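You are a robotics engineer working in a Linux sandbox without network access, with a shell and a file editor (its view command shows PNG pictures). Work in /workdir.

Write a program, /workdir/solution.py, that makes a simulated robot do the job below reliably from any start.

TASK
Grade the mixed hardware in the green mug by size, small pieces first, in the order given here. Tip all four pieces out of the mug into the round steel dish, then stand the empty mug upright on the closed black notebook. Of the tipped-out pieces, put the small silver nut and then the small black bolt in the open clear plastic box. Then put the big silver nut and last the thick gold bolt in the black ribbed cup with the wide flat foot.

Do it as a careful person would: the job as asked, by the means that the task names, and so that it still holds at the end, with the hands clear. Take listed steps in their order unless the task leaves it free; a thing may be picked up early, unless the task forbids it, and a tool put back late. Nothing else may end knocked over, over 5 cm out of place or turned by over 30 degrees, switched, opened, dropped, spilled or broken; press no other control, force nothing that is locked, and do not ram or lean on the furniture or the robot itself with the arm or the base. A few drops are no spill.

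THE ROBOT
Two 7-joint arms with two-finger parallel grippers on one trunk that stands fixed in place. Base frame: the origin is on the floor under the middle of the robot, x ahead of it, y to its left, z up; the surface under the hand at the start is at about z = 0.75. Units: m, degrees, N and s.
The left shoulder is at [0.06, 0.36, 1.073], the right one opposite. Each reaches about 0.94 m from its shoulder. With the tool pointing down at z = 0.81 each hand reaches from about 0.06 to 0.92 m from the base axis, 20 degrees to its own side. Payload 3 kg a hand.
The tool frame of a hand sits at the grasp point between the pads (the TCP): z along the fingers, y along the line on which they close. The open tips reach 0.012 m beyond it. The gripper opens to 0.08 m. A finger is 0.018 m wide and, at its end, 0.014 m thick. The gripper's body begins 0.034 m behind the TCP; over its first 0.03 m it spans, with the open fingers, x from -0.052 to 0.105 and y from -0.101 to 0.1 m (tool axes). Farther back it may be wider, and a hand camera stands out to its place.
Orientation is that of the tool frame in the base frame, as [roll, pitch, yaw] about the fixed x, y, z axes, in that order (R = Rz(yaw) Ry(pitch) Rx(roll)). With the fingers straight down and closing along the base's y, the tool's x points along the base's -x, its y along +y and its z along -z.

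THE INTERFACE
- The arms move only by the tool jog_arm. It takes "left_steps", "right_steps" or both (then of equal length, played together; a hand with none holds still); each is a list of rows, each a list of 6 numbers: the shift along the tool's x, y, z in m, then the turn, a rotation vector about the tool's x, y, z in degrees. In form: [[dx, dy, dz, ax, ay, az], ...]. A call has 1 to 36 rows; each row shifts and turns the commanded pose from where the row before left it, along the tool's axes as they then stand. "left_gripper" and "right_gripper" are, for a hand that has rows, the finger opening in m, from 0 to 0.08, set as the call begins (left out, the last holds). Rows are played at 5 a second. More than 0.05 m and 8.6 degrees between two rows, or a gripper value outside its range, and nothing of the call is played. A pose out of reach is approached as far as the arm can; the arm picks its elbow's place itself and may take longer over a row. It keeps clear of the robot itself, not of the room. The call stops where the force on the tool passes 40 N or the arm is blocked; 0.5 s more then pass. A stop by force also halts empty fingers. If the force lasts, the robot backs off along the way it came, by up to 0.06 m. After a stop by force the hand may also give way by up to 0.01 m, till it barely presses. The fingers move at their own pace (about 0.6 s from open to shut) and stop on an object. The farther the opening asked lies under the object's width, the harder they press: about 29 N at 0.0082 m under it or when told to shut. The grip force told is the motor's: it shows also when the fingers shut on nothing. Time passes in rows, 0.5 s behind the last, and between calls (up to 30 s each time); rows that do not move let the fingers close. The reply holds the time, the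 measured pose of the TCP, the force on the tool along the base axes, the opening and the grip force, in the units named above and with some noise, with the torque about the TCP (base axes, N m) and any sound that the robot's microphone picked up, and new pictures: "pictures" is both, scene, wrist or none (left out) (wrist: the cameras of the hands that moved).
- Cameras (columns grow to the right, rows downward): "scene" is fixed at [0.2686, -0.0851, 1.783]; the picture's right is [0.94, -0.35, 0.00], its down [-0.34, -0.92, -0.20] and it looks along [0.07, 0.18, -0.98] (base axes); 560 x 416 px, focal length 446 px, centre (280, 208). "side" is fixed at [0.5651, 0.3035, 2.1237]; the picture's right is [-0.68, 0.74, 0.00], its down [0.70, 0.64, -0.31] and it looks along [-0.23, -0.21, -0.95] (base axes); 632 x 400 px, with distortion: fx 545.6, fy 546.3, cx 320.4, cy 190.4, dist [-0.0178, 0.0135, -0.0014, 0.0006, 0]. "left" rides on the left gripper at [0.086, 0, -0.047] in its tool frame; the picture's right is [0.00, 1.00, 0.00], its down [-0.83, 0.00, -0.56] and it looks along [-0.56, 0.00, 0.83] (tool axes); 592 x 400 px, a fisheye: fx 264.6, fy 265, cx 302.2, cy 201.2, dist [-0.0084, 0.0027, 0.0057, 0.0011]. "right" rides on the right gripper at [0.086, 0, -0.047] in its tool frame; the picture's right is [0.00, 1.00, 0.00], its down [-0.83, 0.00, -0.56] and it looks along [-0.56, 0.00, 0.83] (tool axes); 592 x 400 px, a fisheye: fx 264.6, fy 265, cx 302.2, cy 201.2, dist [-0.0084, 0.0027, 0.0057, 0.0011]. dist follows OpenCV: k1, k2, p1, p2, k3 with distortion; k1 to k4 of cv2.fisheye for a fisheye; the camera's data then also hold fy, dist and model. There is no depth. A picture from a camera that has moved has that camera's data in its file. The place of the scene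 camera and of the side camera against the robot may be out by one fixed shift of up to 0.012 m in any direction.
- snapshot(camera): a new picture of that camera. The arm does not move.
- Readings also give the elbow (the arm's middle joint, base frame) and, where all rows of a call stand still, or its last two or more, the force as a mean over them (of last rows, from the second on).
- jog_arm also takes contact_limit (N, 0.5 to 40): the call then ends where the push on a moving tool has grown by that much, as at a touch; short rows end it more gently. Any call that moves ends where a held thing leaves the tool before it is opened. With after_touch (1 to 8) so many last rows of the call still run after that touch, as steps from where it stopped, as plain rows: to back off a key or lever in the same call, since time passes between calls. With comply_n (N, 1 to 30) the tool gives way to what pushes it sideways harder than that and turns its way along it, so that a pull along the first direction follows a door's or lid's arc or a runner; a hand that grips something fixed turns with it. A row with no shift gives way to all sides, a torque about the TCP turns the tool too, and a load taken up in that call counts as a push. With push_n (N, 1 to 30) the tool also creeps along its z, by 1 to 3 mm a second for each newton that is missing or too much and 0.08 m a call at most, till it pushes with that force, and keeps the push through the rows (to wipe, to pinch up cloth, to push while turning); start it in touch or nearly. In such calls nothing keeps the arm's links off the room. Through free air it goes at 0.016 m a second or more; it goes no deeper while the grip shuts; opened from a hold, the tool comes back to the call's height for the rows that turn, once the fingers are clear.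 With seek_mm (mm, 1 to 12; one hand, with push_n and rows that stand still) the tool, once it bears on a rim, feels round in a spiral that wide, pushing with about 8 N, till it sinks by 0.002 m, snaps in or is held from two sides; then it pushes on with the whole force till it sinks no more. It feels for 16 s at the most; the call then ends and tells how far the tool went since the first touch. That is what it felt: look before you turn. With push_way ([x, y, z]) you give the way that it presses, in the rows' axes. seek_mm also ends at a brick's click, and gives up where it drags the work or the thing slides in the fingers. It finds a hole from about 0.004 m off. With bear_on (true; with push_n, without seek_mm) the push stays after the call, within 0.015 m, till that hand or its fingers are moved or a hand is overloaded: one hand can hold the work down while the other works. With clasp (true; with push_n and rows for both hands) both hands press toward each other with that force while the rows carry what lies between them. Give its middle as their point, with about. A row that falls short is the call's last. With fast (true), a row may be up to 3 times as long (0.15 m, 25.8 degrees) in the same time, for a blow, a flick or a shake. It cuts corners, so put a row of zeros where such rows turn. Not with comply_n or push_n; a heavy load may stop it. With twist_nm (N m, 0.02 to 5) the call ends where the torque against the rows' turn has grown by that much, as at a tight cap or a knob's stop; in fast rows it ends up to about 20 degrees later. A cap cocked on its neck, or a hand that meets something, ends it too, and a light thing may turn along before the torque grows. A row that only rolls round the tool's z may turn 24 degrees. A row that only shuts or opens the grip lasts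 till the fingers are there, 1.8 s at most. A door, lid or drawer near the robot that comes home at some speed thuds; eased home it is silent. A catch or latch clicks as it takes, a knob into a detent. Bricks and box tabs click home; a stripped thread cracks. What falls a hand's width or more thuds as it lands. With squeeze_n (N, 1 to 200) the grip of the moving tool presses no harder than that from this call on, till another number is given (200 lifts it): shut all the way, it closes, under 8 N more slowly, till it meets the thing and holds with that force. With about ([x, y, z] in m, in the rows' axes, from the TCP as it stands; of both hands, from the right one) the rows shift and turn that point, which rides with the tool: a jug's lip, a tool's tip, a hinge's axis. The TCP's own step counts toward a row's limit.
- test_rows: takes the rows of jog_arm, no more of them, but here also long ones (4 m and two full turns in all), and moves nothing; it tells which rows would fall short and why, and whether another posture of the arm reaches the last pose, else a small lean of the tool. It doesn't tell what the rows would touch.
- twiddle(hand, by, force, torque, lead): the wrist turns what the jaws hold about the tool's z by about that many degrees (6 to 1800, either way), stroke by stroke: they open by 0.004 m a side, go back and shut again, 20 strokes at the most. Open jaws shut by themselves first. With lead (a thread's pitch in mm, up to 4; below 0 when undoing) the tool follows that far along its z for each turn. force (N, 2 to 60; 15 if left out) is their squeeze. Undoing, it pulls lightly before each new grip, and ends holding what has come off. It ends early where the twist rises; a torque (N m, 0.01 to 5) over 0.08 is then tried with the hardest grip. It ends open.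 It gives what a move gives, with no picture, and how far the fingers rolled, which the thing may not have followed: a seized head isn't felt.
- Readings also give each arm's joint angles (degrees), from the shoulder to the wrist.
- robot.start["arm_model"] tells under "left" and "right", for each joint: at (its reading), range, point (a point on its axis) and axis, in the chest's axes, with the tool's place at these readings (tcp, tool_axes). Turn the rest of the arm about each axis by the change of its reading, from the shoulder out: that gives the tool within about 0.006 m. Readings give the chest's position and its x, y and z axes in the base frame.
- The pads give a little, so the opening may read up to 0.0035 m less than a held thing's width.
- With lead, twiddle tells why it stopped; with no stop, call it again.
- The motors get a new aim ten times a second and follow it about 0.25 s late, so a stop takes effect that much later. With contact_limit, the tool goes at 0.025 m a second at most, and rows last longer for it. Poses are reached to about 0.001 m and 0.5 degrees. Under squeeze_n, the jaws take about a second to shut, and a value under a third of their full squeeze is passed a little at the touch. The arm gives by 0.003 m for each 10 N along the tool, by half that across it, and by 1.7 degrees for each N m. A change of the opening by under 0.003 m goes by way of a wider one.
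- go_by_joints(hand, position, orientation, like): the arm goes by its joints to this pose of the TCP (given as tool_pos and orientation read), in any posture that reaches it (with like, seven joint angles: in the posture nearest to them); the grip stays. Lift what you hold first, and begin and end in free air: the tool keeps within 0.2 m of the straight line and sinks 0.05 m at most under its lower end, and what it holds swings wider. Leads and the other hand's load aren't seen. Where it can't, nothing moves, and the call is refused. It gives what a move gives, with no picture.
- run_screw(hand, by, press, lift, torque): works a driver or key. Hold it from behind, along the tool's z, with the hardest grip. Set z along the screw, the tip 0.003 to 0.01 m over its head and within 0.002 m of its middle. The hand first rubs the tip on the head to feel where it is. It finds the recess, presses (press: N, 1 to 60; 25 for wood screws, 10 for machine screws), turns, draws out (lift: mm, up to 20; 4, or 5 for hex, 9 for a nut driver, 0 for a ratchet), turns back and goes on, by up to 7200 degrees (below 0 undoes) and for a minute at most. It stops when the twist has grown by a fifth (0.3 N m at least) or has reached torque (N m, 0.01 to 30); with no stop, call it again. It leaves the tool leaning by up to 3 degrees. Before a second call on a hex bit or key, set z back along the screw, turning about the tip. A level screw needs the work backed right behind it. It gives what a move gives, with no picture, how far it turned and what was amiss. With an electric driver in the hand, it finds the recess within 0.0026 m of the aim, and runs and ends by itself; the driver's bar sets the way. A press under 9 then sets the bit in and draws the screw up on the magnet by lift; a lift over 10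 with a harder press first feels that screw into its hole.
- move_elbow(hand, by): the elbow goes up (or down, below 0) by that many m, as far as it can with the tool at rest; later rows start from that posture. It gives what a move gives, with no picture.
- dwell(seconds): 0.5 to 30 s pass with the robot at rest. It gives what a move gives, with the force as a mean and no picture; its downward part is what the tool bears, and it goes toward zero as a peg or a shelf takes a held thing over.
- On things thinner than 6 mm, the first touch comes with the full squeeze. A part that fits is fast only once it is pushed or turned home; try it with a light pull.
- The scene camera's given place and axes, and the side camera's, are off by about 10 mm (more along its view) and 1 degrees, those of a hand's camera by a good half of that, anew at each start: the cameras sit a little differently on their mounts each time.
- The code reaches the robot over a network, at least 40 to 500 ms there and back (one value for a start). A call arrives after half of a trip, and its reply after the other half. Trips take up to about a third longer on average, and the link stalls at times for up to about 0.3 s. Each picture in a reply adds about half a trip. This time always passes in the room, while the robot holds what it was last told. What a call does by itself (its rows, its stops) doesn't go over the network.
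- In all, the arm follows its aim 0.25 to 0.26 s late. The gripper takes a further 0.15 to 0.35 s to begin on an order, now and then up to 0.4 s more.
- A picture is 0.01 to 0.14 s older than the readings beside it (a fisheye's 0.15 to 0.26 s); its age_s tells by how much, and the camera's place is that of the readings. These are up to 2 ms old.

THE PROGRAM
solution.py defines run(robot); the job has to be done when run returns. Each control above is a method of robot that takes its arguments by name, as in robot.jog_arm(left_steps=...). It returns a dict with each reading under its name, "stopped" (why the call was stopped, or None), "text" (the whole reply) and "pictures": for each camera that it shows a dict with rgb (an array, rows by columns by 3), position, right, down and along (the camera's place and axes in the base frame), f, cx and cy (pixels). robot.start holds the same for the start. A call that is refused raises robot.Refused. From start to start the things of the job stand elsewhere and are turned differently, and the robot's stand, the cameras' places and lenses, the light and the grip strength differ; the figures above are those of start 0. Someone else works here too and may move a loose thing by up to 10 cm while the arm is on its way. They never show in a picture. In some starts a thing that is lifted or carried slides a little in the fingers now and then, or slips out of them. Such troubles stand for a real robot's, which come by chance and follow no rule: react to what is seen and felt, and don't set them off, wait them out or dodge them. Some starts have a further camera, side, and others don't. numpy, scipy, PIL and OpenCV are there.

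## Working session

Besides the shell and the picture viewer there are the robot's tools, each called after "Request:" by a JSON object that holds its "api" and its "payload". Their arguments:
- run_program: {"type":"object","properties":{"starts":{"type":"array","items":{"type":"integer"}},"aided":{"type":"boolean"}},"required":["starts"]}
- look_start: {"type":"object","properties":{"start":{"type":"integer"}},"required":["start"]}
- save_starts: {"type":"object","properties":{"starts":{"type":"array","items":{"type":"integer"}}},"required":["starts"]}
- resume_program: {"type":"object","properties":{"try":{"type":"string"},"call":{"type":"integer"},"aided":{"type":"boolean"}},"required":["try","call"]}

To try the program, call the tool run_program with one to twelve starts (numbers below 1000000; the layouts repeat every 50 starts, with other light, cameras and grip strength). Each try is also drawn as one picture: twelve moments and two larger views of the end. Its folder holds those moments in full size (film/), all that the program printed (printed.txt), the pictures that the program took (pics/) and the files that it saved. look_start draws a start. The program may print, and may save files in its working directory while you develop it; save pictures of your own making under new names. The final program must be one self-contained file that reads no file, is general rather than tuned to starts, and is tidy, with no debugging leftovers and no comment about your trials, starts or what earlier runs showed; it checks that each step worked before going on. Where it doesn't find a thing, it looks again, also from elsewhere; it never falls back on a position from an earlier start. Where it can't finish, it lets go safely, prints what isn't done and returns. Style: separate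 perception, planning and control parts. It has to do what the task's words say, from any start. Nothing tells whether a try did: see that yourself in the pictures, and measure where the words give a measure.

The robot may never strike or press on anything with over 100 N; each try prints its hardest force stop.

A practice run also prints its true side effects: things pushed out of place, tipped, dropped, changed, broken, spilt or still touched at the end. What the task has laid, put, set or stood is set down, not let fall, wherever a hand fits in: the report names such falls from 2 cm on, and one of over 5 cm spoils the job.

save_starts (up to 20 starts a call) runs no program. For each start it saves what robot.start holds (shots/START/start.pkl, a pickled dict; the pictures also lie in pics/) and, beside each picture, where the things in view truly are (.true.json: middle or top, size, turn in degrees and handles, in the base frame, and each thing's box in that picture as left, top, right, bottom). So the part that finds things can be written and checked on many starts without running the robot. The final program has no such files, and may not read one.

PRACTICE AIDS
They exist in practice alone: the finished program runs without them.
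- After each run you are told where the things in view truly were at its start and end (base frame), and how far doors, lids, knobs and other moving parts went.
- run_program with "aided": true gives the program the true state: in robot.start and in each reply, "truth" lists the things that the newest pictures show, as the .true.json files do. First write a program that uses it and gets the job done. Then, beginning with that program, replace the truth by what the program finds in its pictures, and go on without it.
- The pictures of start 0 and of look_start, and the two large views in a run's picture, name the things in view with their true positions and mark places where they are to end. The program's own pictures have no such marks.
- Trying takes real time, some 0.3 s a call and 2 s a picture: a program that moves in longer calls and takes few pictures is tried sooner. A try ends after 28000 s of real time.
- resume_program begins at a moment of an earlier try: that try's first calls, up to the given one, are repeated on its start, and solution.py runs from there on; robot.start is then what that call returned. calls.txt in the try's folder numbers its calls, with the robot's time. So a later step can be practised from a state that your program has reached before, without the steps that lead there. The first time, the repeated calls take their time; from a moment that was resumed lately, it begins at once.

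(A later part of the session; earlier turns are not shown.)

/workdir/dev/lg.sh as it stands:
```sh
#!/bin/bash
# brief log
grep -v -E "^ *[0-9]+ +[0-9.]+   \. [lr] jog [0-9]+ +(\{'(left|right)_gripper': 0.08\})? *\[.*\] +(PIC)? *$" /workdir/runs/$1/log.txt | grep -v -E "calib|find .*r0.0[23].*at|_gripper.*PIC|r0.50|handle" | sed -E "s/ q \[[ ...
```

```bash
cd /workdir && cat src/p5_plan.py
```

```text
# ======================================================================================
# Planning: reach and clearance
# ======================================================================================

by_cost = operator.itemgetter(0)


class Reach:
    """What one arm can do with ease, judged from the place of its wrist."""

    def __init__(self, shoulder):
        self.shoulder = np.asarray(shoulder, float)
        self.easy_yaw = -45.0 * np.sign(shoulder[1])

    def bearing(self, point):
        return azimuth(np.asarray(point) - self.shoulder)

    def easy_way(self, point):
        """A yaw from which the hand can turn far both ways over this point."""
        return self.bearing(at(point, 0)) + self.easy_yaw / 2

    def allows(self, pose):
        place, axes = pose
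        back = self.shoulder - (place - 0.207 * axes[:, 2])
        stretch = np.linalg.norm(back - 0.088 * unit(back - axes[:, 2] * (back @ axes[:, 2])))
        roll = wrap(azimuth(axes[:, 1]) - 90 - self.bearing(place), self.easy_yaw) - self.easy_yaw
        return 0.245 < stretch < 0.69 and abs(roll) < 135

    def leaning(self, axes, place):
        """The pose place(axes), with the tool leant as little as reach demands; None if out of reach."""
        across = heading(self.bearing(place(axes)) + 90)
        for lean in sorted(np.arange(-42, 43, 2.0), key=abs):
            leant = turn(across, lean) @ axes
            if self.allows((place(leant), leant)):
                return place(leant), leant
        return None

    def over(self, point, yaw):
        return self.leaning(downward(yaw), lambda axes: np.asarray(point))


STRAIGHT, FLARE, ROOT = 0.016, 0.75, 0.027      # over its straight tip a finger flares out to its root's thickness


def block(low, high, flare=(0.0, 0.0, 0.0, 0.0)):
    """A box in the tool frame as half spaces; its sides (-x, +x, -y, +y) may widen away from the tips."""
    normals = np.array([[-1, 0, flare[0]], [1, 0, flare[1]], [0, -1, flare[2]], [0, 1, flare[3]], [0, 0, -1], [0, 0, 1]])
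    return normals, np.r_[-low[0], high[0], -low[1], high[1], -low[2], high[2]] + np.r_[flare, 0, 0] * high[2]


def finger_blocks(opening):
    tip, root = opening / 2 + FINGER, opening / 2 + ROOT
    bend = TIP - STRAIGHT
    knee = bend - (ROOT - FINGER) / FLARE
    return [block((-PAD_HALF, -tip, bend), (PAD_HALF, tip, TIP)),
            block((-PAD_HALF, -tip, knee), (PAD_HALF, tip, bend), (0.1, 0.1, FLARE, FLARE)),
            block((-0.011, -root, -PALM), (0.011, root, knee))]


BODY_BLOCKS = [block((-0.021, -0.101, -0.05), (0.021, 0.101, -PALM), (0.7, 0.7, 0, 0)),
               block((-0.052, -0.104, -0.3), (0.06, 0.104, -0.05)),
               block((0.03, -0.03, -0.1), (0.108, 0.03, -PALM))]
OPEN_HAND = finger_blocks(FULL_OPEN) + BODY_BLOCKS


def lowest(blocks, pose, points, margin):
    """The height of the TCP at which these blocks, grown sideways by margin, come down on a point."""
    place, axes = pose
    offsets = points - at(place, 0)
    height = -np.inf
    for normals, limits in blocks:
        normals = normals @ axes.T
        rise = np.where(np.abs(normals[:, 2]) < 1e-6, 1e-6, normals[:, 2])
        levels = (offsets @ normals.T - limits - margin * np.hypot(normals[:, 0], normals[:, 1])) / rise
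        meets, leaves = levels[:, rise < 0].min(1), levels[:, rise > 0].max(1)
        height = max(height, meets[meets >= leaves].max(initial=-np.inf))
    return height


def cloud_of(things, near=None, radius=0.25):
    points = np.vstack([np.empty((0, 3))] + [thing.cloud() for thing in things])
    return points if near is None else points[np.linalg.norm((points - near)[:, :2], axis=1) < radius]


def plan_vantage(reach, target, eye, tips, yaw, things):
    """A pose with the camera over eye and the finger tips no lower than tips, from which target shows."""
    obstacles = cloud_of(things, eye)
    for change in sorted(np.arange(-180, 180, 20.0), key=abs):
        pose = reach.leaning(downward(yaw + change, 10), lambda axes: at(eye - axes @ CAMERA, tips + TIP))
        if pose is not None:
            place, axes = pose
            place = at(place, max(place[2], lowest(OPEN_HAND, pose, obstacles, 0.015) + 0.01))
            sight = unit((target - place) @ axes - CAMERA)
            if -0.75 < sight[0] < -0.1 and abs(sight[1]) < 0.6 and (axes @ CAMERA)[2] > 0.01:
                return place, axes
    return None


def plan_transfer(reach, start, goal, level, things):
    """Waypoints up from start, across at level or above whatever is near, and down to goal."""
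    obstacles = cloud_of(things)[::5]
    yaws = [wrap(azimuth(axes[:, 1]) - 90, reach.bearing(place) + reach.easy_yaw) for place, axes in (start, goal)]
    count = 1 + int(max(apart(start[0], goal[0]) / 0.06, abs(yaws[1] - yaws[0]) / 45))
    path = [start]
    for share in np.arange(1, count) / count:
        place = start[0] + share * (goal[0] - start[0])
        yaw = yaws[0] + share * (yaws[1] - yaws[0])
        path.append(reach.over(at(place, max(place[2], level)), yaw) or (place, downward(yaw)))
    path.append(goal)
    level = max([level] + [lowest(OPEN_HAND, pose, obstacles, 0.03) + 0.015 for pose in path])
    return [(at(place, max(place[2], level)), axes) for place, axes in path] + [goal]


# ======================================================================================
# Planning: the mug
# ======================================================================================

# The mug's frame has its origin in the middle of the rim, z up its axis and x towards the lip that
# pours. The fingers pinch the wall on its right, leaning so that the hand ends above the dish.
MUG_GRIP = np.array([0.0, -0.0368, -0.010]), downward(0, -40)
MUG_HOLD = -MUG_GRIP[1].T @ MUG_GRIP[0], MUG_GRIP[1].T
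LIP = np.array([0.039, 0.0, 0.0])


def carrying(hold, place, yaw, tilt=0.0, point=np.zeros(3)):
    """The tool pose that puts this point of the held mug at place, with the mug tipped towards yaw."""
    mug_axes = turn(UP, yaw) @ turn(Y, tilt)
    axes = mug_axes @ hold[1].T
    return place - mug_axes @ point - axes @ hold[0], axes


def first_in_reach(reach, paths):
    return next((path for path in paths if all(reach.allows(pose) for pose in path)), None)


def plan_mug_grip(reach, mug, handle):
    """Above the rim and on it, with the handle out of the camera's way and on top while pouring."""
    return first_in_reach(reach, ([carrying(MUG_HOLD, mug.rim + rise * UP, handle - behind) for rise in (0.035, 0.0)]
                                  for behind in (145, 130, 160, 115, 175, 100, 190, 85)))


def plan_glance(reach, spot, distance, level, things):
    """Holds the mug beside a spot, with the spot on its right where the camera sees past it. The mug keeps
    off the shoulder and over free table: off the things, and no nearer to the table's edge than they are."""
    front, options = min(thing.foot[0] for thing in things), []
    for off, aside in itertools.product(range(15, 151, 15), (105, 90, 75, 60)):
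        place = at(spot - distance * heading(reach.bearing(spot) + off - aside), level)
        crowding = max(0.0, front - place[0], 0.365 - apart(place, reach.shoulder),
                       *(0.06 - thing.distance(place, thing.shape.top) for thing in things))
        options.append((abs(off - 90) - 1.5 * aside + 5000 * crowding,
                        [carrying(MUG_HOLD, place, reach.bearing(spot) + off, 45, MUG_GRIP[0])]))
    return first_in_reach(reach, (path for _, path in sorted(options, key=by_cost)))


def plan_pour(reach, hold, dish):
    """Four paths: down to the dish, a slow tipping with the lip circling to spread the pieces, the
    last of the tipping, and up again."""
    for yaw in reach.bearing(dish.foot) + np.array([90, 105, 75, 120, 60, 135]):
        def lip(rise, tilt, ahead=-0.035, aside=0.0):
            return carrying(hold, dish.rim + ahead * heading(yaw) + aside * heading(yaw - 90) + rise * UP, yaw, tilt, LIP)

        swirl = [lip(0.011 + i * 4e-5, 92 + 0.3 * i, -0.031 - 0.012 * np.cos(i * np.pi / 3), 0.026 * np.sin(i * np.pi / 3))
                 for i in range(67)]
        paths = ([lip(0.105, 45), lip(0.055, 70), swirl[0]], swirl[1:], [lip(0.022, 120), lip(0.03, 126)],
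                 [lip(0.05, 85), lip(0.11, 45)])
        if all(reach.allows(pose) for path in paths for pose in path):
            return paths
    return None


def plan_stand(reach, hold, foot):
    """Upright over the place, and just above it."""
    def poses(yaw):
        return [carrying(hold, foot + (MUG.top.z + rise) * UP, yaw) for rise in (0.04, 0.008)]
    return first_in_reach(reach, (poses(reach.bearing(foot) + off) for off in (60, 45, 75, 30, 90, 15, 105, 0, 120)))


# ======================================================================================
# Planning: the nuts and bolts
# ======================================================================================

@dataclass
class Grasp:
    kind: Hardware
    pose: tuple         # with the finger tips at their final height
    opening: float
    width: float        # of the piece between the pads
    clear: float        # the height of the TCP at which the fingers are above all that is near
    load: np.ndarray    # points on the held piece, in the tool frame
    firm: bool          # enough of the piece is between the pads to carry it far
    cost: float


GOOD_GRASP = 8.0        # a costlier grasp is tried only after the neighbours have been cleared away
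SKIM = 0.0013           # the finger tips keep this far off a floor
SQUEEZE = 18.0
DRAG = 0.036


def finger_room(own, others):
    """For points in grasp axes (x across the pads, y along the closing line, z over the tips):
    the places of the two pads when open, and how far they keep from everything."""
    beside = own[(np.abs(own[:, 0]) < PAD_HALF + 0.002) & (own[:, 2] > -0.001), 1]
    low, high = beside.min(), beside.max()
    others = others[others[:, 2] > -0.001]
    thick = np.clip(FINGER + FLARE * (others[:, 2] - STRAIGHT), FINGER, ROOT)
    best = -1.0, low, high
    for margin in (0.003, 0.002, 0.001, 0.0003):
        lane = np.abs(others[:, 0]) < PAD_HALF + margin
        ahead = others[:, 1] > (low + high) / 2
        rooms = (low - (others[:, 1] + thick)[lane & ~ahead].max(initial=-1.0),
                 (others[:, 1] - thick)[lane & ahead].min(initial=1.0) - high)
        gaps = np.clip(np.array(rooms) * 0.55, 0.0012, 0.005)
        best = max(best, (min(margin, *(rooms - gaps), *gaps), low - gaps[0], high + gaps[1]))
    return best


def pinches(piece, own, near, floor, yaw, rise, failed):
    """The ways to pinch a piece with upright fingers at this yaw and rise over the floor. Each has a cost,
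    the tips' place, the opening, the piece's width, whether it holds firmly, and the piece about the tips."""
    narrowest = piece.kind.shank or (piece.kind.height if piece.stands else piece.kind.flats)
    frame, origin = turn(UP, yaw), at(piece.middle, floor + rise)
    points, others = (own - origin) @ frame, (near - origin) @ frame
    for shift in np.arange(-0.018, 0.0181, 0.0015):
        moved = points - shift * X
        between = moved[np.abs(moved[:, 0]) < PAD_HALF]
        pinched = between[between[:, 2] > (0.003 if rise > SKIM else 0.001)]
        if len(pinched) < 8:
            continue
        width, share = np.ptp(pinched[:, 1]), np.ptp(pinched[:, 0]) / min(np.ptp(points[:, 0]), 0.017)
        tapers = np.ptp(between[between[:, 2] > 0, 1]) > width + 0.0015
        if share < 0.35 or tapers or not 0.9 * narrowest < width < narrowest + 0.009:
            continue
        room, low, high = finger_room(moved, others - shift * X)
        if room < -0.0005:
            continue
        tips = origin + frame @ [shift, (low + high) / 2, 0]
        misses = sum(apart(tips, place) < 0.006 and abs(wrap(yaw - tried, 0, 180)) < 25 for place, tried in failed)
        cost = (1.6 * (3 - 1000 * room) + 200 * (width - narrowest) + 9 * max(0.9 - share, 0) + 120 * abs(shift)
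                + 1.5 * (rise > SKIM) + 4 * misses)
        yield cost, tips, high - low, width, share > 0.6, (moved - np.median(pinched[:, 1]) * Y) @ frame.T


def plan_grasp(reach, piece, floor, neighbours, things, failed):
    """The cheapest pinch for which the whole hand has room, leaning if need be; None if there is none."""
    own = piece.cloud()
    if 0 < piece.bottom - floor < 0.0025:
        own = own - (piece.bottom - floor) * UP
    near, around = cloud_of(neighbours + things, piece.middle, 0.06), cloud_of(things, piece.middle)
    options = []
    for yaw, rise in itertools.product(np.arange(0, 180, 6.0), (SKIM, 0.004, 0.007, 0.011)):
        for cost, *pinch in sorted(pinches(piece, own, near, floor, yaw, rise, failed), key=by_cost)[:2]:
            options += [(cost + 0.25 * abs(pitch), yaw, pitch, *pinch) for pitch in range(-32, 33, 8)]
    for cost, yaw, pitch, tips, opening, width, firm, held in sorted(options, key=by_cost):
        for way in sorted((yaw, yaw + 180), key=lambda way: abs(wrap(way - reach.bearing(tips), -20) + 20)):
            pose = reach.leaning(downward(way, pitch),
                                 lambda axes: tips - TIP * axes[:, 2] + PAD_HALF * abs(axes[2, 0]) * UP)
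            if pose is None or lowest(BODY_BLOCKS, pose, around, 0.005) > pose[0][2] - 0.001:
                continue
            place, axes = pose
            clear = max(lowest(finger_blocks(opening), pose, np.vstack([own, near]), 0.003) + 0.002, place[2] + 0.006)
            return Grasp(piece.kind, pose, opening, width, clear, (tips + held - place) @ axes, firm, cost)
    return None


def covers(upper, lower):
    """Whether a piece lies on another."""
    gaps = upper.cloud()[::3, None] - lower.cloud()[None, ::3]
    above = gaps[..., 2][np.hypot(gaps[..., 0], gaps[..., 1]) < 0.0012]
    return above.size > 12 and np.median(above) > 0.003


def plan_release(reach, grasp, opening, vessel, inside, things):
    """The pose for letting go in a vessel: as low as the hand fits, apart from the pieces inside, and
    not where the piece would stay perched on a tall one."""
    obstacles, pieces = cloud_of(things, vessel.foot), cloud_of(inside)
    tall = pieces[pieces[:, 2] > vessel.floor[2] + 0.012]
    low, high = grasp.load.min(0), grasp.load.max(0)
    outline = vessel.shape.walls[0]
    margin, span = (0.001, np.linspace(-1, 1, 15)) if vessel.shape is CUP else (0.004, np.linspace(-1, 1, 9))
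    grid = np.dstack(np.meshgrid(span * (outline.half_x - 0.012), span * (outline.half_y - 0.012), 0)).reshape(-1, 3)
    best_cost, best = np.inf, None
    for spot in vessel.floor + grid[outline.distance(grid) < -0.011] @ turn(UP, vessel.yaw).T:
        to_pieces, to_tall = (np.linalg.norm((cloud - spot)[:, :2], axis=1).min(initial=1.0) for cloud in (pieces, tall))
        spot_cost = (-0.5 * min(to_pieces - (high - low)[:2].mean() / 2, 0.03) - 4 * min(to_tall, 0.0045)
                     + 0.02 * apart(spot, vessel.foot))
        for yaw in reach.bearing(spot) + np.arange(-90, 76, 15.0):
            pose = reach.leaning(downward(yaw), lambda axes: at(spot - axes @ (low + high) / 2, vessel.rim[2]))
            if pose is None:
                continue
            load = pose[0] + grasp.load[::2] @ pose[1].T
            wall = -vessel.distance(load, outline).max()
            cost = spot_cost - 0.8 * min(wall, 0.022) - 2 * min(wall, 0.004) + 1e-5 * abs(yaw - reach.bearing(spot))
            if wall < 0.0012 or cost > best_cost:
                continue
            resting = pose[0][2] + vessel.floor[2] - load[:, 2].min()
            height = max(resting, lowest(finger_blocks(opening) + BODY_BLOCKS, pose, obstacles, margin) + 0.0015,
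                         lowest(finger_blocks(opening) + [block(low, high)], pose, pieces, 0.0),
                         vessel.floor[2] + TIP + SKIM + PAD_HALF * abs(pose[1][2, 0]))
            if cost + height - resting < best_cost:
                best_cost, best = cost + height - resting, (at(pose[0], height), pose[1])
    return best


def plan_drag(reach, piece, neighbours, things, towards):
    """Where to put the shut finger tips on a piece, and the shift that draws it into the open.
    The shift runs slantwise to a level axis, so that the piece slides and does not roll away."""
    own, others = piece.cloud(), cloud_of(neighbours)
    near = cloud_of(neighbours + things, piece.middle, 0.06)
    top = own[own[:, 2] > own[:, 2].max() - 0.0015].mean(0)
    inward = azimuth(towards - top)
    touches = []
    for lead, aside in itertools.product(np.arange(0.0, 0.0071, 0.001), (0.0, -0.004, 0.004, -0.008, 0.008)):
        pose = reach.over(top + turn(UP, inward) @ [lead, aside, TIP], wrap(inward, reach.bearing(top) - 10, 180))
        if pose is not None:
            held_up = lowest(finger_blocks(0.0), pose, near, 0.001) - pose[0][2]
            touches.append((3 * max(held_up, -0.001) + 0.3 * lead + 0.2 * abs(aside), pose))

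    def way_cost(way):
        end = own[::8] + DRAG * heading(way)
        crowding = np.linalg.norm((others[::8, None] - end)[..., :2], axis=-1).min(initial=0.02)
        rolling = abs(heading(way + 90) @ piece.axes[:, 2])
        return 0.1 * max(rolling - 0.75, 0) + 0.3 * np.linalg.norm((end - towards)[:, :2], axis=1).max() - crowding

    if not touches:
        return None
    return min(touches, key=by_cost)[1], DRAG * heading(min(inward + np.arange(-60, 61, 10.0), key=way_cost))
```

Request:
{"api": "run_program", "payload": {"starts": [156,162,170,173,176,189,152,181], "aided": true}}

```text
start 156: the program ran to its end; ended at 502 s after 135 calls; force stops 0; side effects: none; picture: runs/025_start156/film.png
truly, at the start (base frame, m): mug middle [0.35, -0.248, 0.797], turned -90.0 degrees; steel parts dish middle [0.391, 0.094, 0.771], turned -50.0 degrees; notebook middle [0.542, -0.162, 0.756], turned 81.0 degrees; spares box middle [0.325, 0.347, 0.78], turned 26.0 degrees; short five-millimetre bolt middle [0.331, -0.239, 0.76], turned -85.0 degrees; ten-millimetre nut middle [0.346, -0.212, 0.761], turned -90.0 degrees; ribbed end cap middle [0.733, 0.063, 0.762], turned 117.0 degrees; short eight-millimetre bolt middle [0.371, -0.234, 0.762], turned -90.0 degrees; vented controller lid middle [0.559, 0.278, 0.784], turned -61.0 degrees; big silver bolt middle [0.55, -0.35, 0.771], turned -78.0 degrees; big silver nut middle [0.55, -0.35, 0.765], turned -78.0 degrees; yellow bolt middle [0.515, -0.29, 0.768], turned -78.0 degrees; yellow nut middle [0.515, -0.29, 0.764], turned -78.0 degrees; black controller box middle [0.566, 0.281, 0.766], turned -69.0 degrees; soldering iron middle [0.644, -0.565, 0.793], turned -90.0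 degrees; green circuit board middle [0.63, -0.45, 0.76], turned -82.0 degrees
truly, at the end (base frame, m): mug middle [0.535, -0.174, 0.81], turned -134.0 degrees; steel parts dish middle [0.391, 0.094, 0.771], turned -50.0 degrees; notebook middle [0.542, -0.162, 0.756], turned 81.0 degrees; spares box middle [0.325, 0.347, 0.78], turned 26.0 degrees; short five-millimetre bolt middle [0.339, 0.356, 0.757], turned -10.0 degrees; ten-millimetre nut middle [0.73, 0.062, 0.762], turned 159.0 degrees; ribbed end cap middle [0.733, 0.063, 0.762], turned 117.0 degrees; short eight-millimetre bolt middle [0.733, 0.071, 0.759], turned 153.0 degrees; soldering iron middle [0.644, -0.565, 0.793], turned -90.0 degrees; big silver bolt middle [0.55, -0.35, 0.771], turned -78.0 degrees; big silver nut middle [0.55, -0.35, 0.765], turned -78.0 degrees; yellow bolt middle [0.515, -0.29, 0.768], turned -78.0 degrees; yellow nut middle [0.515, -0.29, 0.764], turned -78.0 degrees; green circuit board middle [0.63, -0.45, 0.76], turned -82.0 degrees; soldering iron cord middle [0.581, -0.651, 0.757]; vented controller lid middle [0.559, 0.278, 0.784], turned -61.0 degrees
truly, parts that move: controller power button slides from 0 (shut) to 2 (open) mm: -0 at the start, -0 to -0 on the way, -0 at the end

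start 162: the program ran to its end; ended at 468 s after 128 calls; force stops 0; side effects: none; picture: runs/025_start162/film.png
truly, at the start (base frame, m): mug middle [0.35, -0.298, 0.797], turned -90.0 degrees; steel parts dish middle [0.308, -0.096, 0.771], turned -143.0 degrees; notebook middle [0.6, -0.201, 0.756], turned 77.0 degrees; spares box middle [0.303, 0.219, 0.78], turned -129.0 degrees; ten-millimetre nut middle [0.346, -0.262, 0.761], turned -90.0 degrees; ribbed end cap middle [0.491, 0.055, 0.762], turned -126.0 degrees; short eight-millimetre bolt middle [0.371, -0.284, 0.762], turned -90.0 degrees; yellow bolt middle [0.515, -0.34, 0.768], turned -78.0 degrees; yellow nut middle [0.515, -0.34, 0.764], turned -78.0 degrees; big silver bolt middle [0.55, -0.4, 0.771], turned -78.0 degrees; big silver nut middle [0.55, -0.4, 0.765], turned -78.0 degrees; vented controller lid middle [0.559, 0.228, 0.784], turned -61.0 degrees; black controller box middle [0.566, 0.231, 0.766], turned -69.0 degrees; green circuit board middle [0.63, -0.5, 0.76], turned -82.0 degrees; soldering iron middle [0.644, -0.615, 0.793], turned -90.0 degrees
truly, at the end (base frame, m): mug middle [0.588, -0.211, 0.81], turned -143.0 degrees; steel parts dish middle [0.308, -0.096, 0.771], turned -143.0 degrees; notebook middle [0.6, -0.201, 0.756], turned 77.0 degrees; six-millimetre nut middle [0.311, 0.213, 0.756], turned -151.0 degrees; spares box middle [0.303, 0.219, 0.78], turned -129.0 degrees; short five-millimetre bolt middle [0.286, 0.198, 0.757], turned -37.0 degrees; ten-millimetre nut middle [0.488, 0.056, 0.758], turned -35.0 degrees; ribbed end cap middle [0.491, 0.055, 0.762], turned -126.0 degrees; short eight-millimetre bolt middle [0.497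, 0.053, 0.766], turned 147.0 degrees; big silver bolt middle [0.55, -0.4, 0.771], turned -78.0 degrees; big silver nut middle [0.55, -0.4, 0.765], turned -78.0 degrees; yellow bolt middle [0.515, -0.34, 0.768], turned -78.0 degrees; yellow nut middle [0.515, -0.34, 0.764], turned -78.0 degrees; soldering iron middle [0.644, -0.615, 0.793], turned -90.0 degrees; green circuit board middle [0.63, -0.5, 0.76], turned -82.0 degrees; black controller box cord middle [0.667, 0.478, 0.764]
truly, parts that move: controller power button slides from 0 (shut) to 2 (open) mm: -0 at the start, -0 to -0 on the way, -0 at the end; touch pad slides from 0 (shut) to 1 (open) mm: -0 at the start, -0 to -0 on the way, -0 at the end
263 the big silver nut is not in the black cup: the arm has fallen short; trying again
299 the big silver nut is not in the black cup: the fingers have missed the big silver nut; trying again

start 170: the program ran to its end; ended at 576 s after 157 calls; force stops 1, the hardest at 40 N; side effects: none; picture: runs/025_start170/film.png
truly, at the start (base frame, m): mug middle [0.35, -0.198, 0.797], turned -90.0 degrees; steel parts dish middle [0.414, 0.065, 0.771], turned 87.0 degrees; notebook middle [0.56, -0.11, 0.756], turned -90.0 degrees; spares box middle [0.37, 0.388, 0.78], turned -140.0 degrees; short five-millimetre bolt middle [0.331, -0.189, 0.76], turned -85.0 degrees; ten-millimetre nut middle [0.346, -0.162, 0.761], turned -90.0 degrees; ribbed end cap middle [0.644, 0.093, 0.762], turned -73.0 degrees; short eight-millimetre bolt middle [0.371, -0.184, 0.762], turned -90.0 degrees; big silver bolt middle [0.55, -0.3, 0.771], turned -78.0 degrees; big silver nut middle [0.55, -0.3, 0.765], turned -78.0 degrees; yellow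 bolt middle [0.515, -0.24, 0.768], turned -78.0 degrees; yellow nut middle [0.515, -0.24, 0.764], turned -78.0 degrees; vented controller lid middle [0.559, 0.328, 0.784], turned -61.0 degrees; black controller box middle [0.566, 0.331, 0.766], turned -69.0 degrees; green circuit board middle [0.63, -0.4, 0.76], turned -82.0 degrees; soldering iron middle [0.644, -0.515, 0.793], turned -90.0 degrees
truly, at the end (base frame, m): mug middle [0.554, -0.124, 0.81], turned -128.0 degrees; steel parts dish middle [0.413, 0.066, 0.771], turned 87.0 degrees; notebook middle [0.56, -0.11, 0.756], turned -90.0 degrees; spares box middle [0.37, 0.388, 0.78], turned -140.0 degrees; short five-millimetre bolt middle [0.336, 0.368, 0.757], turned 16.0 degrees; ten-millimetre nut middle [0.644, 0.093, 0.758], turned 95.0 degrees; ribbed end cap middle [0.644, 0.093, 0.762], turned -73.0 degrees; short eight-millimetre bolt middle [0.644, 0.091, 0.766], turned 155.0 degrees; soldering iron middle [0.644, -0.515, 0.793], turned -90.0 degrees; vented controller lid middle [0.559, 0.328, 0.784], turned -61.0 degrees; soldering iron cord middle [0.581, -0.601, 0.757]; black controller box middle [0.566, 0.331, 0.766], turned -69.0 degrees; big silver bolt middle [0.55, -0.3, 0.771], turned -78.0 degrees; big silver nut middle [0.55, -0.3, 0.765], turned -78.0 degrees; green circuit board middle [0.63, -0.4, 0.76], turned -82.0 degrees; soldering iron rest middle [0.65, -0.515, 0.778], turned -90.0 degrees
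truly, parts that move: controller power button slides from 0 (shut) to 2 (open) mm: -0 at the start, -0 to -0 on the way, -0 at the end
157 the small silver nut is not in the clear box: the fingers have missed the big silver nut; trying again
193 the small silver nut is not in the clear box: the fingers have missed the thick gold bolt; trying again
231 the small silver nut is not in the clear box: the fingers have missed the big silver nut; trying again

start 173: the program ran to its end; ended at 440 s after 107 calls; force stops 0; side effects: none; picture: runs/025_start173/film.png
truly, at the start (base frame, m): mug middle [0.35, -0.248, 0.797], turned -90.0 degrees; steel parts dish middle [0.36, -0.084, 0.771], turned -178.0 degrees; notebook middle [0.575, -0.111, 0.756], turned 99.0 degrees; spares box middle [0.312, 0.312, 0.78], turned -166.0 degrees; short five-millimetre bolt middle [0.331, -0.239, 0.76], turned -85.0 degrees; ten-millimetre nut middle [0.346, -0.212, 0.761], turned -90.0 degrees; ribbed end cap middle [0.535, 0.094, 0.762], turned 0.0 degrees; short eight-millimetre bolt middle [0.371, -0.234, 0.762], turned -90.0 degrees; big silver bolt middle [0.55, -0.35, 0.771], turned -78.0 degrees; big silver nut middle [0.55, -0.35, 0.765], turned -78.0 degrees; yellow bolt middle [0.515, -0.29, 0.768], turned -78.0 degrees; yellow nut middle [0.515, -0.29, 0.764], turned -78.0 degrees; soldering iron middle [0.644, -0.565, 0.793], turned -90.0 degrees; green circuit board middle [0.63, -0.45, 0.76], turned -82.0 degrees; small black pot middle [0.839, 0.073, 0.767], turned -90.0 degrees; soldering iron rest middle [0.65, -0.565, 0.778], turned -90.0 degrees
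truly, at the end (base frame, m): mug middle [0.568, -0.122, 0.81], turned -131.0 degrees; steel parts dish middle [0.36, -0.084, 0.771], turned -178.0 degrees; notebook middle [0.575, -0.111, 0.756], turned 99.0 degrees; six-millimetre nut middle [0.299, 0.335, 0.756], turned 107.0 degrees; spares box middle [0.312, 0.312, 0.78], turned -165.0 degrees; short five-millimetre bolt middle [0.329, 0.332, 0.757], turned -49.0 degrees; ten-millimetre nut middle [0.534, 0.09, 0.758], turned -152.0 degrees; ribbed end cap middle [0.535, 0.094, 0.762], turned 0.0 degrees; short eight-millimetre bolt middle [0.537, 0.1, 0.766], turned -145.0 degrees; soldering iron middle [0.644, -0.565, 0.793], turned -90.0 degrees; big silver bolt middle [0.55, -0.35, 0.771], turned -78.0 degrees; big silver nut middle [0.55, -0.35, 0.765], turned -78.0 degrees; yellow bolt middle [0.515, -0.29, 0.768], turned -78.0 degrees; yellow nut middle [0.515, -0.29, 0.764], turned -78.0 degrees; green circuit board middle [0.63, -0.45, 0.76], turned -82.0 degrees; soldering iron cord middle [0.581, -0.651, 0.757]
truly, parts that move: controller power button slides from 0 (shut) to 2 (open) mm: -0 at the start, -0 to -0 on the way, -0 at the end

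start 176: the program ran to its end; ended at 417 s after 107 calls; force stops 0; side effects: none; picture: runs/025_start176/film.png
truly, at the start (base frame, m): mug middle [0.4, -0.298, 0.797], turned -90.0 degrees; steel parts dish middle [0.364, -0.051, 0.771], turned -156.0 degrees; notebook middle [0.625, -0.197, 0.756], turned 87.0 degrees; spares box middle [0.434, 0.285, 0.78], turned -82.0 degrees; short five-millimetre bolt middle [0.381, -0.289, 0.76], turned -85.0 degrees; ten-millimetre nut middle [0.396, -0.262, 0.761], turned -90.0 degrees; ribbed end cap middle [0.802, 0.148, 0.762], turned 88.0 degrees; short eight-millimetre bolt middle [0.421, -0.284, 0.762], turned -90.0 degrees; vented controller lid middle [0.609, 0.228, 0.784], turned -61.0 degrees; big silver bolt middle [0.6, -0.4, 0.771], turned -78.0 degrees; yellow bolt middle [0.565, -0.34, 0.768], turned -78.0 degrees; big silver nut middle [0.6, -0.4, 0.765], turned -78.0 degrees; yellow nut middle [0.565, -0.34, 0.764], turned -78.0 degrees; black controller box middle [0.616, 0.231, 0.766], turned -69.0 degrees
truly, at the end (base frame, m): mug middle [0.612, -0.208, 0.81], turned -144.0 degrees; steel parts dish middle [0.364, -0.051, 0.771], turned -156.0 degrees; notebook middle [0.625, -0.197, 0.756], turned 87.0 degrees; spares box middle [0.434, 0.285, 0.78], turned -82.0 degrees; short five-millimetre bolt middle [0.455, 0.313, 0.757], turned -96.0 degrees; ten-millimetre nut middle [0.801, 0.148, 0.758], turned -77.0 degrees; ribbed end cap middle [0.802, 0.147, 0.762], turned 88.0 degrees; short eight-millimetre bolt middle [0.796, 0.151, 0.766], turned -17.0 degrees; big silver bolt middle [0.6, -0.4, 0.771], turned -78.0 degrees; big silver nut middle [0.6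, -0.4, 0.765], turned -78.0 degrees; yellow bolt middle [0.565, -0.34, 0.768], turned -78.0 degrees; yellow nut middle [0.565, -0.34, 0.764], turned -78.0 degrees; soldering iron middle [0.694, -0.615, 0.793], turned -90.0 degrees; green circuit board middle [0.68, -0.5, 0.76], turned -82.0 degrees
truly, parts that move: controller power button slides from 0 (shut) to 2 (open) mm: -0 at the start, -0 to -0 on the way, -0 at the end; touch pad slides from 0 (shut) to 1 (open) mm: -0 at the start, -0 to -0 on the way, -0 at the end

start 189: the program ran to its end; ended at 456 s after 122 calls; force stops 0; side effects: none; picture: runs/025_start189/film.png
truly, at the start (base frame, m): mug middle [0.35, -0.248, 0.797], turned -90.0 degrees; steel parts dish middle [0.338, -0.027, 0.771], turned 111.0 degrees; notebook middle [0.608, -0.15, 0.756], turned -6.0 degrees; six-millimetre nut middle [0.348, -0.248, 0.759], turned -90.0 degrees; spares box middle [0.379, 0.392, 0.78], turned -21.0 degrees; short five-millimetre bolt middle [0.331, -0.239, 0.76], turned -85.0 degrees; ten-millimetre nut middle [0.346, -0.212, 0.761], turned -90.0 degrees; ribbed end cap middle [0.497, 0.068, 0.762], turned 101.0 degrees; short eight-millimetre bolt middle [0.371, -0.234, 0.762], turned -90.0 degrees; yellow bolt middle [0.515, -0.29, 0.768], turned -78.0 degrees; yellow nut middle [0.515, -0.29, 0.764], turned -78.0 degrees; big silver bolt middle [0.55, -0.35, 0.771], turned -78.0 degrees; big silver nut middle [0.55, -0.35, 0.765], turned -78.0 degrees; vented controller lid middle [0.559, 0.278, 0.784], turned -61.0 degrees; green circuit board middle [0.63, -0.45, 0.76], turned -82.0 degrees
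truly, at the end (base frame, m): mug middle [0.597, -0.161, 0.81], turned -136.0 degrees; steel parts dish middle [0.337, -0.025, 0.771], turned 112.0 degrees; notebook middle [0.608, -0.15, 0.756], turned -6.0 degrees; spares box middle [0.379, 0.392, 0.78], turned -21.0 degrees; short five-millimetre bolt middle [0.342, 0.394, 0.757], turned 51.0 degrees; ten-millimetre nut middle [0.498, 0.068, 0.758], turned 48.0 degrees; ribbed end cap middle [0.497, 0.068, 0.762], turned 101.0 degrees; short eight-millimetre bolt middle [0.5, 0.064, 0.766], turned 146.0 degrees; soldering iron middle [0.644, -0.565, 0.793], turned -90.0 degrees; big silver bolt middle [0.55, -0.35, 0.771], turned -78.0 degrees; big silver nut middle [0.55, -0.35, 0.765], turned -78.0 degrees; yellow bolt middle [0.515, -0.29, 0.768], turned -78.0 degrees; yellow nut middle [0.515, -0.29, 0.764], turned -78.0 degrees; green circuit board middle [0.63, -0.45, 0.76], turned -82.0 degrees; soldering iron cord middle [0.581, -0.651, 0.757]; vented controller lid middle [0.559, 0.278, 0.784], turned -61.0 degrees
truly, parts that move: controller power button slides from 0 (shut) to 2 (open) mm: -0 at the start, -0 to -0 on the way, -0 at the end
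287 the big silver nut is not in the black cup: the fingers have missed the big silver nut; trying again

start 152: the program ran to its end; ended at 549 s after 154 calls; force stops 0; side effects: none; picture: runs/025_start152/film.png
truly, at the start (base frame, m): mug middle [0.35, -0.198, 0.797], turned -90.0 degrees; steel parts dish middle [0.294, 0.067, 0.771], turned -150.0 degrees; notebook middle [0.589, -0.098, 0.756], turned 96.0 degrees; spares box middle [0.305, 0.292, 0.78], turned 23.0 degrees; short five-millimetre bolt middle [0.331, -0.189, 0.76], turned -85.0 degrees; ten-millimetre nut middle [0.346, -0.162, 0.761], turned -90.0 degrees; ribbed end cap middle [0.551, 0.195, 0.762], turned 150.0 degrees; short eight-millimetre bolt middle [0.371, -0.184, 0.762], turned -90.0 degrees; vented controller lid middle [0.559, 0.328, 0.784], turned -61.0 degrees; black controller box middle [0.566, 0.331, 0.766], turned -69.0 degrees; big silver bolt middle [0.55, -0.3, 0.771], turned -78.0 degrees; big silver nut middle [0.55, -0.3, 0.765], turned -78.0 degrees; green circuit board middle [0.63, -0.4, 0.76], turned -82.0 degrees; soldering iron middle [0.644, -0.515, 0.793], turned -90.0 degrees; yellow bolt middle [0.515, -0.24, 0.768], turned -78.0 degrees; yellow nut middle [0.515, -0.24, 0.764], turned -78.0 degrees
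truly, at the end (base frame, m): mug middle [0.578, -0.111, 0.81], turned -130.0 degrees; steel parts dish middle [0.294, 0.067, 0.771], turned -150.0 degrees; notebook middle [0.589, -0.098, 0.756], turned 96.0 degrees; spares box middle [0.305, 0.292, 0.78], turned 23.0 degrees; short five-millimetre bolt middle [0.267, 0.289, 0.757], turned -20.0 degrees; ten-millimetre nut middle [0.553, 0.194, 0.758], turned -78.0 degrees; ribbed end cap middle [0.552, 0.195, 0.762], turned 150.0 degrees; short eight-millimetre bolt middle [0.557, 0.198, 0.766], turned 164.0 degrees; soldering iron middle [0.644, -0.515, 0.793], turned -90.0 degrees; vented controller lid middle [0.559, 0.328, 0.784], turned -61.0 degrees; soldering iron cord middle [0.581, -0.601, 0.757]; black controller box middle [0.566, 0.331, 0.766], turned -69.0 degrees; big silver bolt middle [0.55, -0.3, 0.771], turned -78.0 degrees; big silver nut middle [0.55, -0.3, 0.765], turned -78.0 degrees; long six-millimetre bolt middle [0.646, 0.512, 0.754], turned 110.0 degrees; green circuit board middle [0.63, -0.4, 0.76], turned -82.0 degrees
truly, parts that move: controller power button slides from 0 (shut) to 2 (open) mm: -0 at the start, -0 to -0 on the way, -0 at the end
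65 the mug does not stand empty on the notebook: it has slipped from the fingers; trying again
181 the small silver nut is not in the clear box: the fingers have missed the small silver nut; trying again
217 the small silver nut is not in the clear box: the fingers have missed the small silver nut; trying again
251 the small silver nut is not in the clear box: the fingers have missed the small black bolt; trying again

start 181: the program ran to its end; ended at 493 s after 133 calls; force stops 0; side effects: none; picture: runs/025_start181/film.png
truly, at the start (base frame, m): mug middle [0.35, -0.298, 0.797], turned -90.0 degrees; steel parts dish middle [0.284, 0.102, 0.771], turned 179.0 degrees; notebook middle [0.59, -0.173, 0.756], turned -102.0 degrees; spares box middle [0.387, 0.327, 0.78], turned 53.0 degrees; ten-millimetre nut middle [0.346, -0.262, 0.761], turned -90.0 degrees; ribbed end cap middle [0.662, -0.011, 0.762], turned 40.0 degrees; short eight-millimetre bolt middle [0.371, -0.284, 0.762], turned -90.0 degrees; vented controller lid middle [0.559, 0.228, 0.784], turned -61.0 degrees; black controller box middle [0.566, 0.231, 0.766], turned -69.0 degrees; big silver bolt middle [0.55, -0.4, 0.771], turned -78.0 degrees; big silver nut middle [0.55, -0.4, 0.765], turned -78.0 degrees; yellow bolt middle [0.515, -0.34, 0.768], turned -78.0 degrees; yellow nut middle [0.515, -0.34, 0.764], turned -78.0 degrees; small black pot middle [0.839, 0.023, 0.767], turned -90.0 degrees
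truly, at the end (base frame, m): mug middle [0.581, -0.186, 0.81], turned -137.0 degrees; steel parts dish middle [0.284, 0.102, 0.771], turned 178.0 degrees; notebook middle [0.59, -0.173, 0.756], turned -102.0 degrees; spares box middle [0.387, 0.327, 0.78], turned 53.0 degrees; ten-millimetre nut middle [0.658, -0.011, 0.758], turned -76.0 degrees; ribbed end cap middle [0.662, -0.011, 0.762], turned 40.0 degrees; short eight-millimetre bolt middle [0.666, -0.018, 0.766], turned 99.0 degrees; big silver bolt middle [0.55, -0.4, 0.771], turned -78.0 degrees; big silver nut middle [0.55, -0.4, 0.765], turned -78.0 degrees; yellow bolt middle [0.515, -0.34, 0.768], turned -78.0 degrees; yellow nut middle [0.515, -0.34, 0.764], turned -78.0 degrees; soldering iron middle [0.644, -0.615, 0.793], turned -90.0 degrees; green circuit board middle [0.63, -0.5, 0.76], turned -82.0 degrees; black controller box cord middle [0.667, 0.478, 0.764]; controller plug middle [0.768, 0.6, 0.88], turned -90.0 degrees; long six-millimetre bolt middle [0.645, 0.413, 0.754], turned 110.0 degrees
truly, parts that move: controller power button slides from 0 (shut) to 2 (open) mm: -0 at the start, -0 to -0 on the way, -0 at the end; touch pad slides from 0 (shut) to 1 (open) mm: -0 at the start, -0 to -0 on the way, -0 at the end
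263 the small black bolt is not in the clear box: the fingers have missed the small black bolt; trying again
```

```bash
cd /workdir && dev/lg.sh 025_start170 150 | sed -n 1,110p
```

```text
8 find green mug 1 r0.12 z750 0.30 at [350.8 -179.6] err [0.8 -0.6]
8 find green mug 1 r0.12 z763 NONE
9 silhouette 0.83 [0. -2. 0.]
10 . r 9 c: 4.0 [383.3 -160.3 833.7] w36.4 
11 . r 3 g: 0.0 [383.1 -160.4 833.9] w6.3 
13 find steel dish 1 r0.12 z750 0.46 at [414. 64.8] err [0. -0.2]
13 silhouette 0.96 [-2.5 -0.2 3.1]
13 inhand pivot 2 tilt 43 true 44
19 find black notebook 1 r0.12 z750 0.78 at [560.8 -111.6] err [0.8 -1.6]
19 silhouette 0.94 [-2.5 0.2 3.1]
19 inhand pivot 2 tilt 43 true 44
21 . r 9 c: 4.0 [597.9 -114.6 848.9] w6.3 STOP5
22 . r 3 g: 0.03 [598. -114.5 849. ] w30.2 
24 find green mug 1 r0.12 z750 0.27 at [560.4 -135.6] err [-5.4 -26.5]
24 find green mug 1 r0.12 z763 0.43 at [567.2 -110. ] err [1.4 -0.9]
24 find black notebook 1 r0.12 z750 0.67 at [560.8 -110.8] err [0.8 -0.8]
24 empty True
30 piece small nut 0.61 tilt 6 at [-17.3 47.9 3. ] err [-1.1 0.7 0.7]
30 piece black bolt 1.37 tilt 92 at [-29.9 -24.5 4.1] err [-0.7 0.3 0.8]
30 piece big nut 0.62 tilt 2 at [-28.1 24.6 4.3] err [-0.9 0.4 -0. ]
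30 piece gold bolt 1.05 tilt 96 at [-5.2 8.4 6.2] err [-1. 0.2 0.9]
30 grasp small nut None 0.2s
30 grasp small nut None 0.2s
30 grasp big nut firm cost 4.7 width 17.5 open 23.7 at [383.8 87.3 777. ] lean 0 0.4s
32 . l 6 c: 3.0 [384.3 86.6 791.1] w24.3 
33 . l 8 c: 3.0 [384.1 86.9 782. ] w24.2 STOP7
34 . l 3 g: 0.0237 [384.1 86.9 782. ] w24.3 
35 PRINT the small nut is not in the clear box: the fingers have missed the big silver nut; trying again
40 piece small nut 0.61 tilt 5 at [-17.7 48.1 3. ] err [-0.5 0.3 0.6]
40 piece black bolt 1.31 tilt 95 at [-30.3 -24.3 3.8] err [-1.1 -0.1 0.4]
40 piece big nut 0.58 tilt 3 at [-28.6 24.8 4.6] err [-0.4 0. 0.2]
40 piece gold bolt 0.90 tilt 93 at [-5.7 8.5 6.2] err [-0.5 0.7 0.8]
40 grasp small nut None 0.2s
40 grasp small nut None 0.2s
40 grasp gold bolt firm cost 0.5 width 8.5 open 17.3 at [406.6 76.7 777. ] lean 0 0.4s
42 . l 6 c: 3.0 [406.6 75.5 788.3] w16.8 
43 . l 7 c: 3.0 [406.4 77.1 776.2] w16.8 
44 . l 3 g: 0.0 [406.3 77.3 776.2] w9.7 STOP1
45 . l 3 g: 0.0173 [406.2 77.2 776.2] w17.0 
46 PRINT the small nut is not in the clear box: the fingers have missed the gold bolt; trying again
51 piece small nut 0.60 tilt 4 at [-17.6 48.1 2.9] err [-0.4 0.3 0.6]
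51 piece black bolt 1.31 tilt 94 at [-30.3 -24.4 3.7] err [-1.1 -0.2 0.4]
51 piece big nut 0.62 tilt 2 at [-28.5 24.8 4.4] err [-0.3 -0. 0.1]
51 piece gold bolt 1.02 tilt 94 at [-5.8 8.5 6.1] err [-0.6 -0.3 0.8]
51 grasp small nut None 0.2s
51 grasp small nut None 0.2s
51 grasp big nut firm cost 9.1 width 17.6 open 23.9 at [383.4 87.9 777. ] lean 0 0.4s
53 . l 5 c: 3.0 [382.3 88.5 792.3] w24.0 
54 . l 8 c: 3.0 [384.6 87.6 779.9] w23.7 STOP8
55 . l 3 g: 0.0238 [384.6 87.5 779.9] w23.7 
56 PRINT the small nut is not in the clear box: the fingers have missed the big silver nut; trying again
61 piece small nut 0.67 tilt 5 at [-16.8 48.1 2.9] err [-0.8 0.7 0.6]
61 piece black bolt 1.40 tilt 91 at [-29.3 -24.7 4.2] err [-0.3 -0.1 0.8]
61 piece big nut 0.66 tilt 2 at [-28. 24.7 4.4] err [-1. 0.3 0. ]
61 piece gold bolt 1.06 tilt 96 at [-5.3 8.6 6.1] err [-0.3 0.2 0.7]
61 grasp small nut None 0.2s
61 grasp small nut None 0.2s
61 grasp gold bolt firm cost 3.6 width 16.0 open 27.2 at [414.4 61.9 777. ] lean 0 0.3s
63 . l 5 c: 3.0 [413.2 61.4 791.2] w26.5 
64 . l 8 c: 3.0 [414.9 61.7 777.6] w26.5 
65 . l 3 g: 0.0 [414.7 61.7 777.4] w14.8 
66 release steel dish at [33.6 3. 13.5] tips 1.5 lean 0 0.4s
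68 . l 11 c: 3.0 [445.7 68.6 777.7] w14.8 
69 . l 3 g: 0.0188 [445.8 68.6 777.8] w18.5 
75 piece small nut 0.69 tilt 4 at [-16.9 48.1 3. ] err [-0.9 0.7 0.7]
75 piece black bolt 1.33 tilt 94 at [-29.5 -24.5 3.9] err [-0.5 0.1 0.5]
75 piece big nut 0.61 tilt 3 at [-28.2 24.7 4.5] err [-1.2 0.3 0.2]
75 piece gold bolt 0.99 tilt 94 at [25.2 16.1 6.2] err [-0.8 0.7 0.9]
75 grasp small nut None 0.2s
75 grasp small nut None 0.1s
75 grasp big nut firm cost 0.5 width 17.7 open 26.4 at [385.6 87.8 777. ] lean 0 0.4s
77 . l 6 c: 3.0 [386.3 86.7 786.9] w25.9 
78 . l 6 c: 3.0 [385.5 88.2 776.7] w25.9 
79 . l 3 g: 0.0 [385.5 88.2 776.7] w16.6 
80 release steel dish at [14.2 -26.8 13.3] tips 1.3 lean 0 0.4s
82 . l 12 c: 3.0 [426.9 39.5 776.8] w16.6 
83 . l 3 g: 0.0206 [426.6 39.4 776.8] w20.7 
89 piece small nut 0.62 tilt 6 at [-17.7 48. 3.7] err [-0.9 0.6 1.4]
89 piece black bolt 1.30 tilt 93 at [-30.2 -24.5 4.5] err [-0.4 0.1 1.2]
89 piece big nut 0.57 tilt 4 at [9.8 -23.3 4.7] err [-0.4 -0.7 0.3]
89 piece gold bolt 0.97 tilt 94 at [25.3 18.6 6.8] err [-0.9 0.2 1.4]
89 grasp small nut firm cost 2.6 width 10.1 open 17.0 at [397.5 109.7 777. ] lean 0 0.2s
91 . l 7 c: 3.0 [396.8 109.6 784.3] w16.9 
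92 . l 5 c: 3.0 [397.8 110.4 777.6] w16.9 
93 . l 3 g: 0.0 [397.8 110.4 777.6] w9.5 
95 find clear box 1 r0.12 z750 0.45 at [370. 386.8] err [0. -1.2]
95 release clear box at [23.8 14.5 25.5] tips 13.5 lean 0 1.8s
97 . l 15 c: 3.0 [392.6 401.3 779.5] w9.5 
98 . l 3 g: 0.0135 [392.6 401.4 779.5] w18.8 
102 piece clear box | small nut 0.43 tilt 4 at [18.8 16.1 2.8] err [-0.2 -0.1 -0. ]
107 piece black bolt 1.30 tilt 94 at [-29.3 -25.1 4.3] err [-0.3 0.3 1. ]
107 piece big nut 0.56 tilt 4 at [10.8 -23.8 4.7] err [-0.2 -0.4 0.4]
107 piece gold bolt 1.00 tilt 97 at [26.3 17.9 6.1] err [-0.7 0.3 0.8]
107 grasp black bolt firm cost 0.7 width 7.4 open 18.0 at [383.2 42.7 777. ] lean 0 0.2s
109 . l 6 c: 3.0 [383.2 42.3 786.3] w18.1 
110 . l 6 c: 3.0 [383.7 43.2 776.9] w18.1 
111 . l 3 g: 0.0 [383.5 43.2 776.8] w3.8 
113 find clear box 1 r0.12 z750 0.47 at [369.2 386.8] err [-0.8 -1.2]
113 release clear box at [-21.7 -13.5 35.5] tips 23.5 lean 12 1.7s
115 . l 13 c: 3.0 [348.1 372.9 787.9] w3.8 
116 . l 3 g: 0.0090 [347.9 372.9 787.9] w9.9 
120 piece clear box | black bolt 1.30 tilt 91 at [-35. -18.2 4.4] err [-1. 0.6 0.6]
120 piece clear box | small nut 0.38 tilt 8 at [19. 16.1 3.3] err [0. -0.1 0.4]
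125 piece big nut 0.51 tilt 2 at [10.6 -23.7 4.3] err [-0.4 -0.3 -0. ]
125 piece gold bolt 0.98 tilt 96 at [26.3 17.7 6.1] err [-0.7 0.1 0.8]
125 grasp big nut firm cost -0.0 width 16.9 open 26.9 at [422.6 42.7 777. ] lean 0 0.4s
127 . l 7 c: 3.0 [421.5 43.3 785. ] w26.8 
128 . l 6 c: 3.0 [422.7 42. 777.2] w26.8 
129 . l 3 g: 0.0 [422.7 42. 777. ] w17.0 
131 find black cup 1 r0.12 z750 0.94 at [643.2 93.6] err [-0.8 0.6]
```

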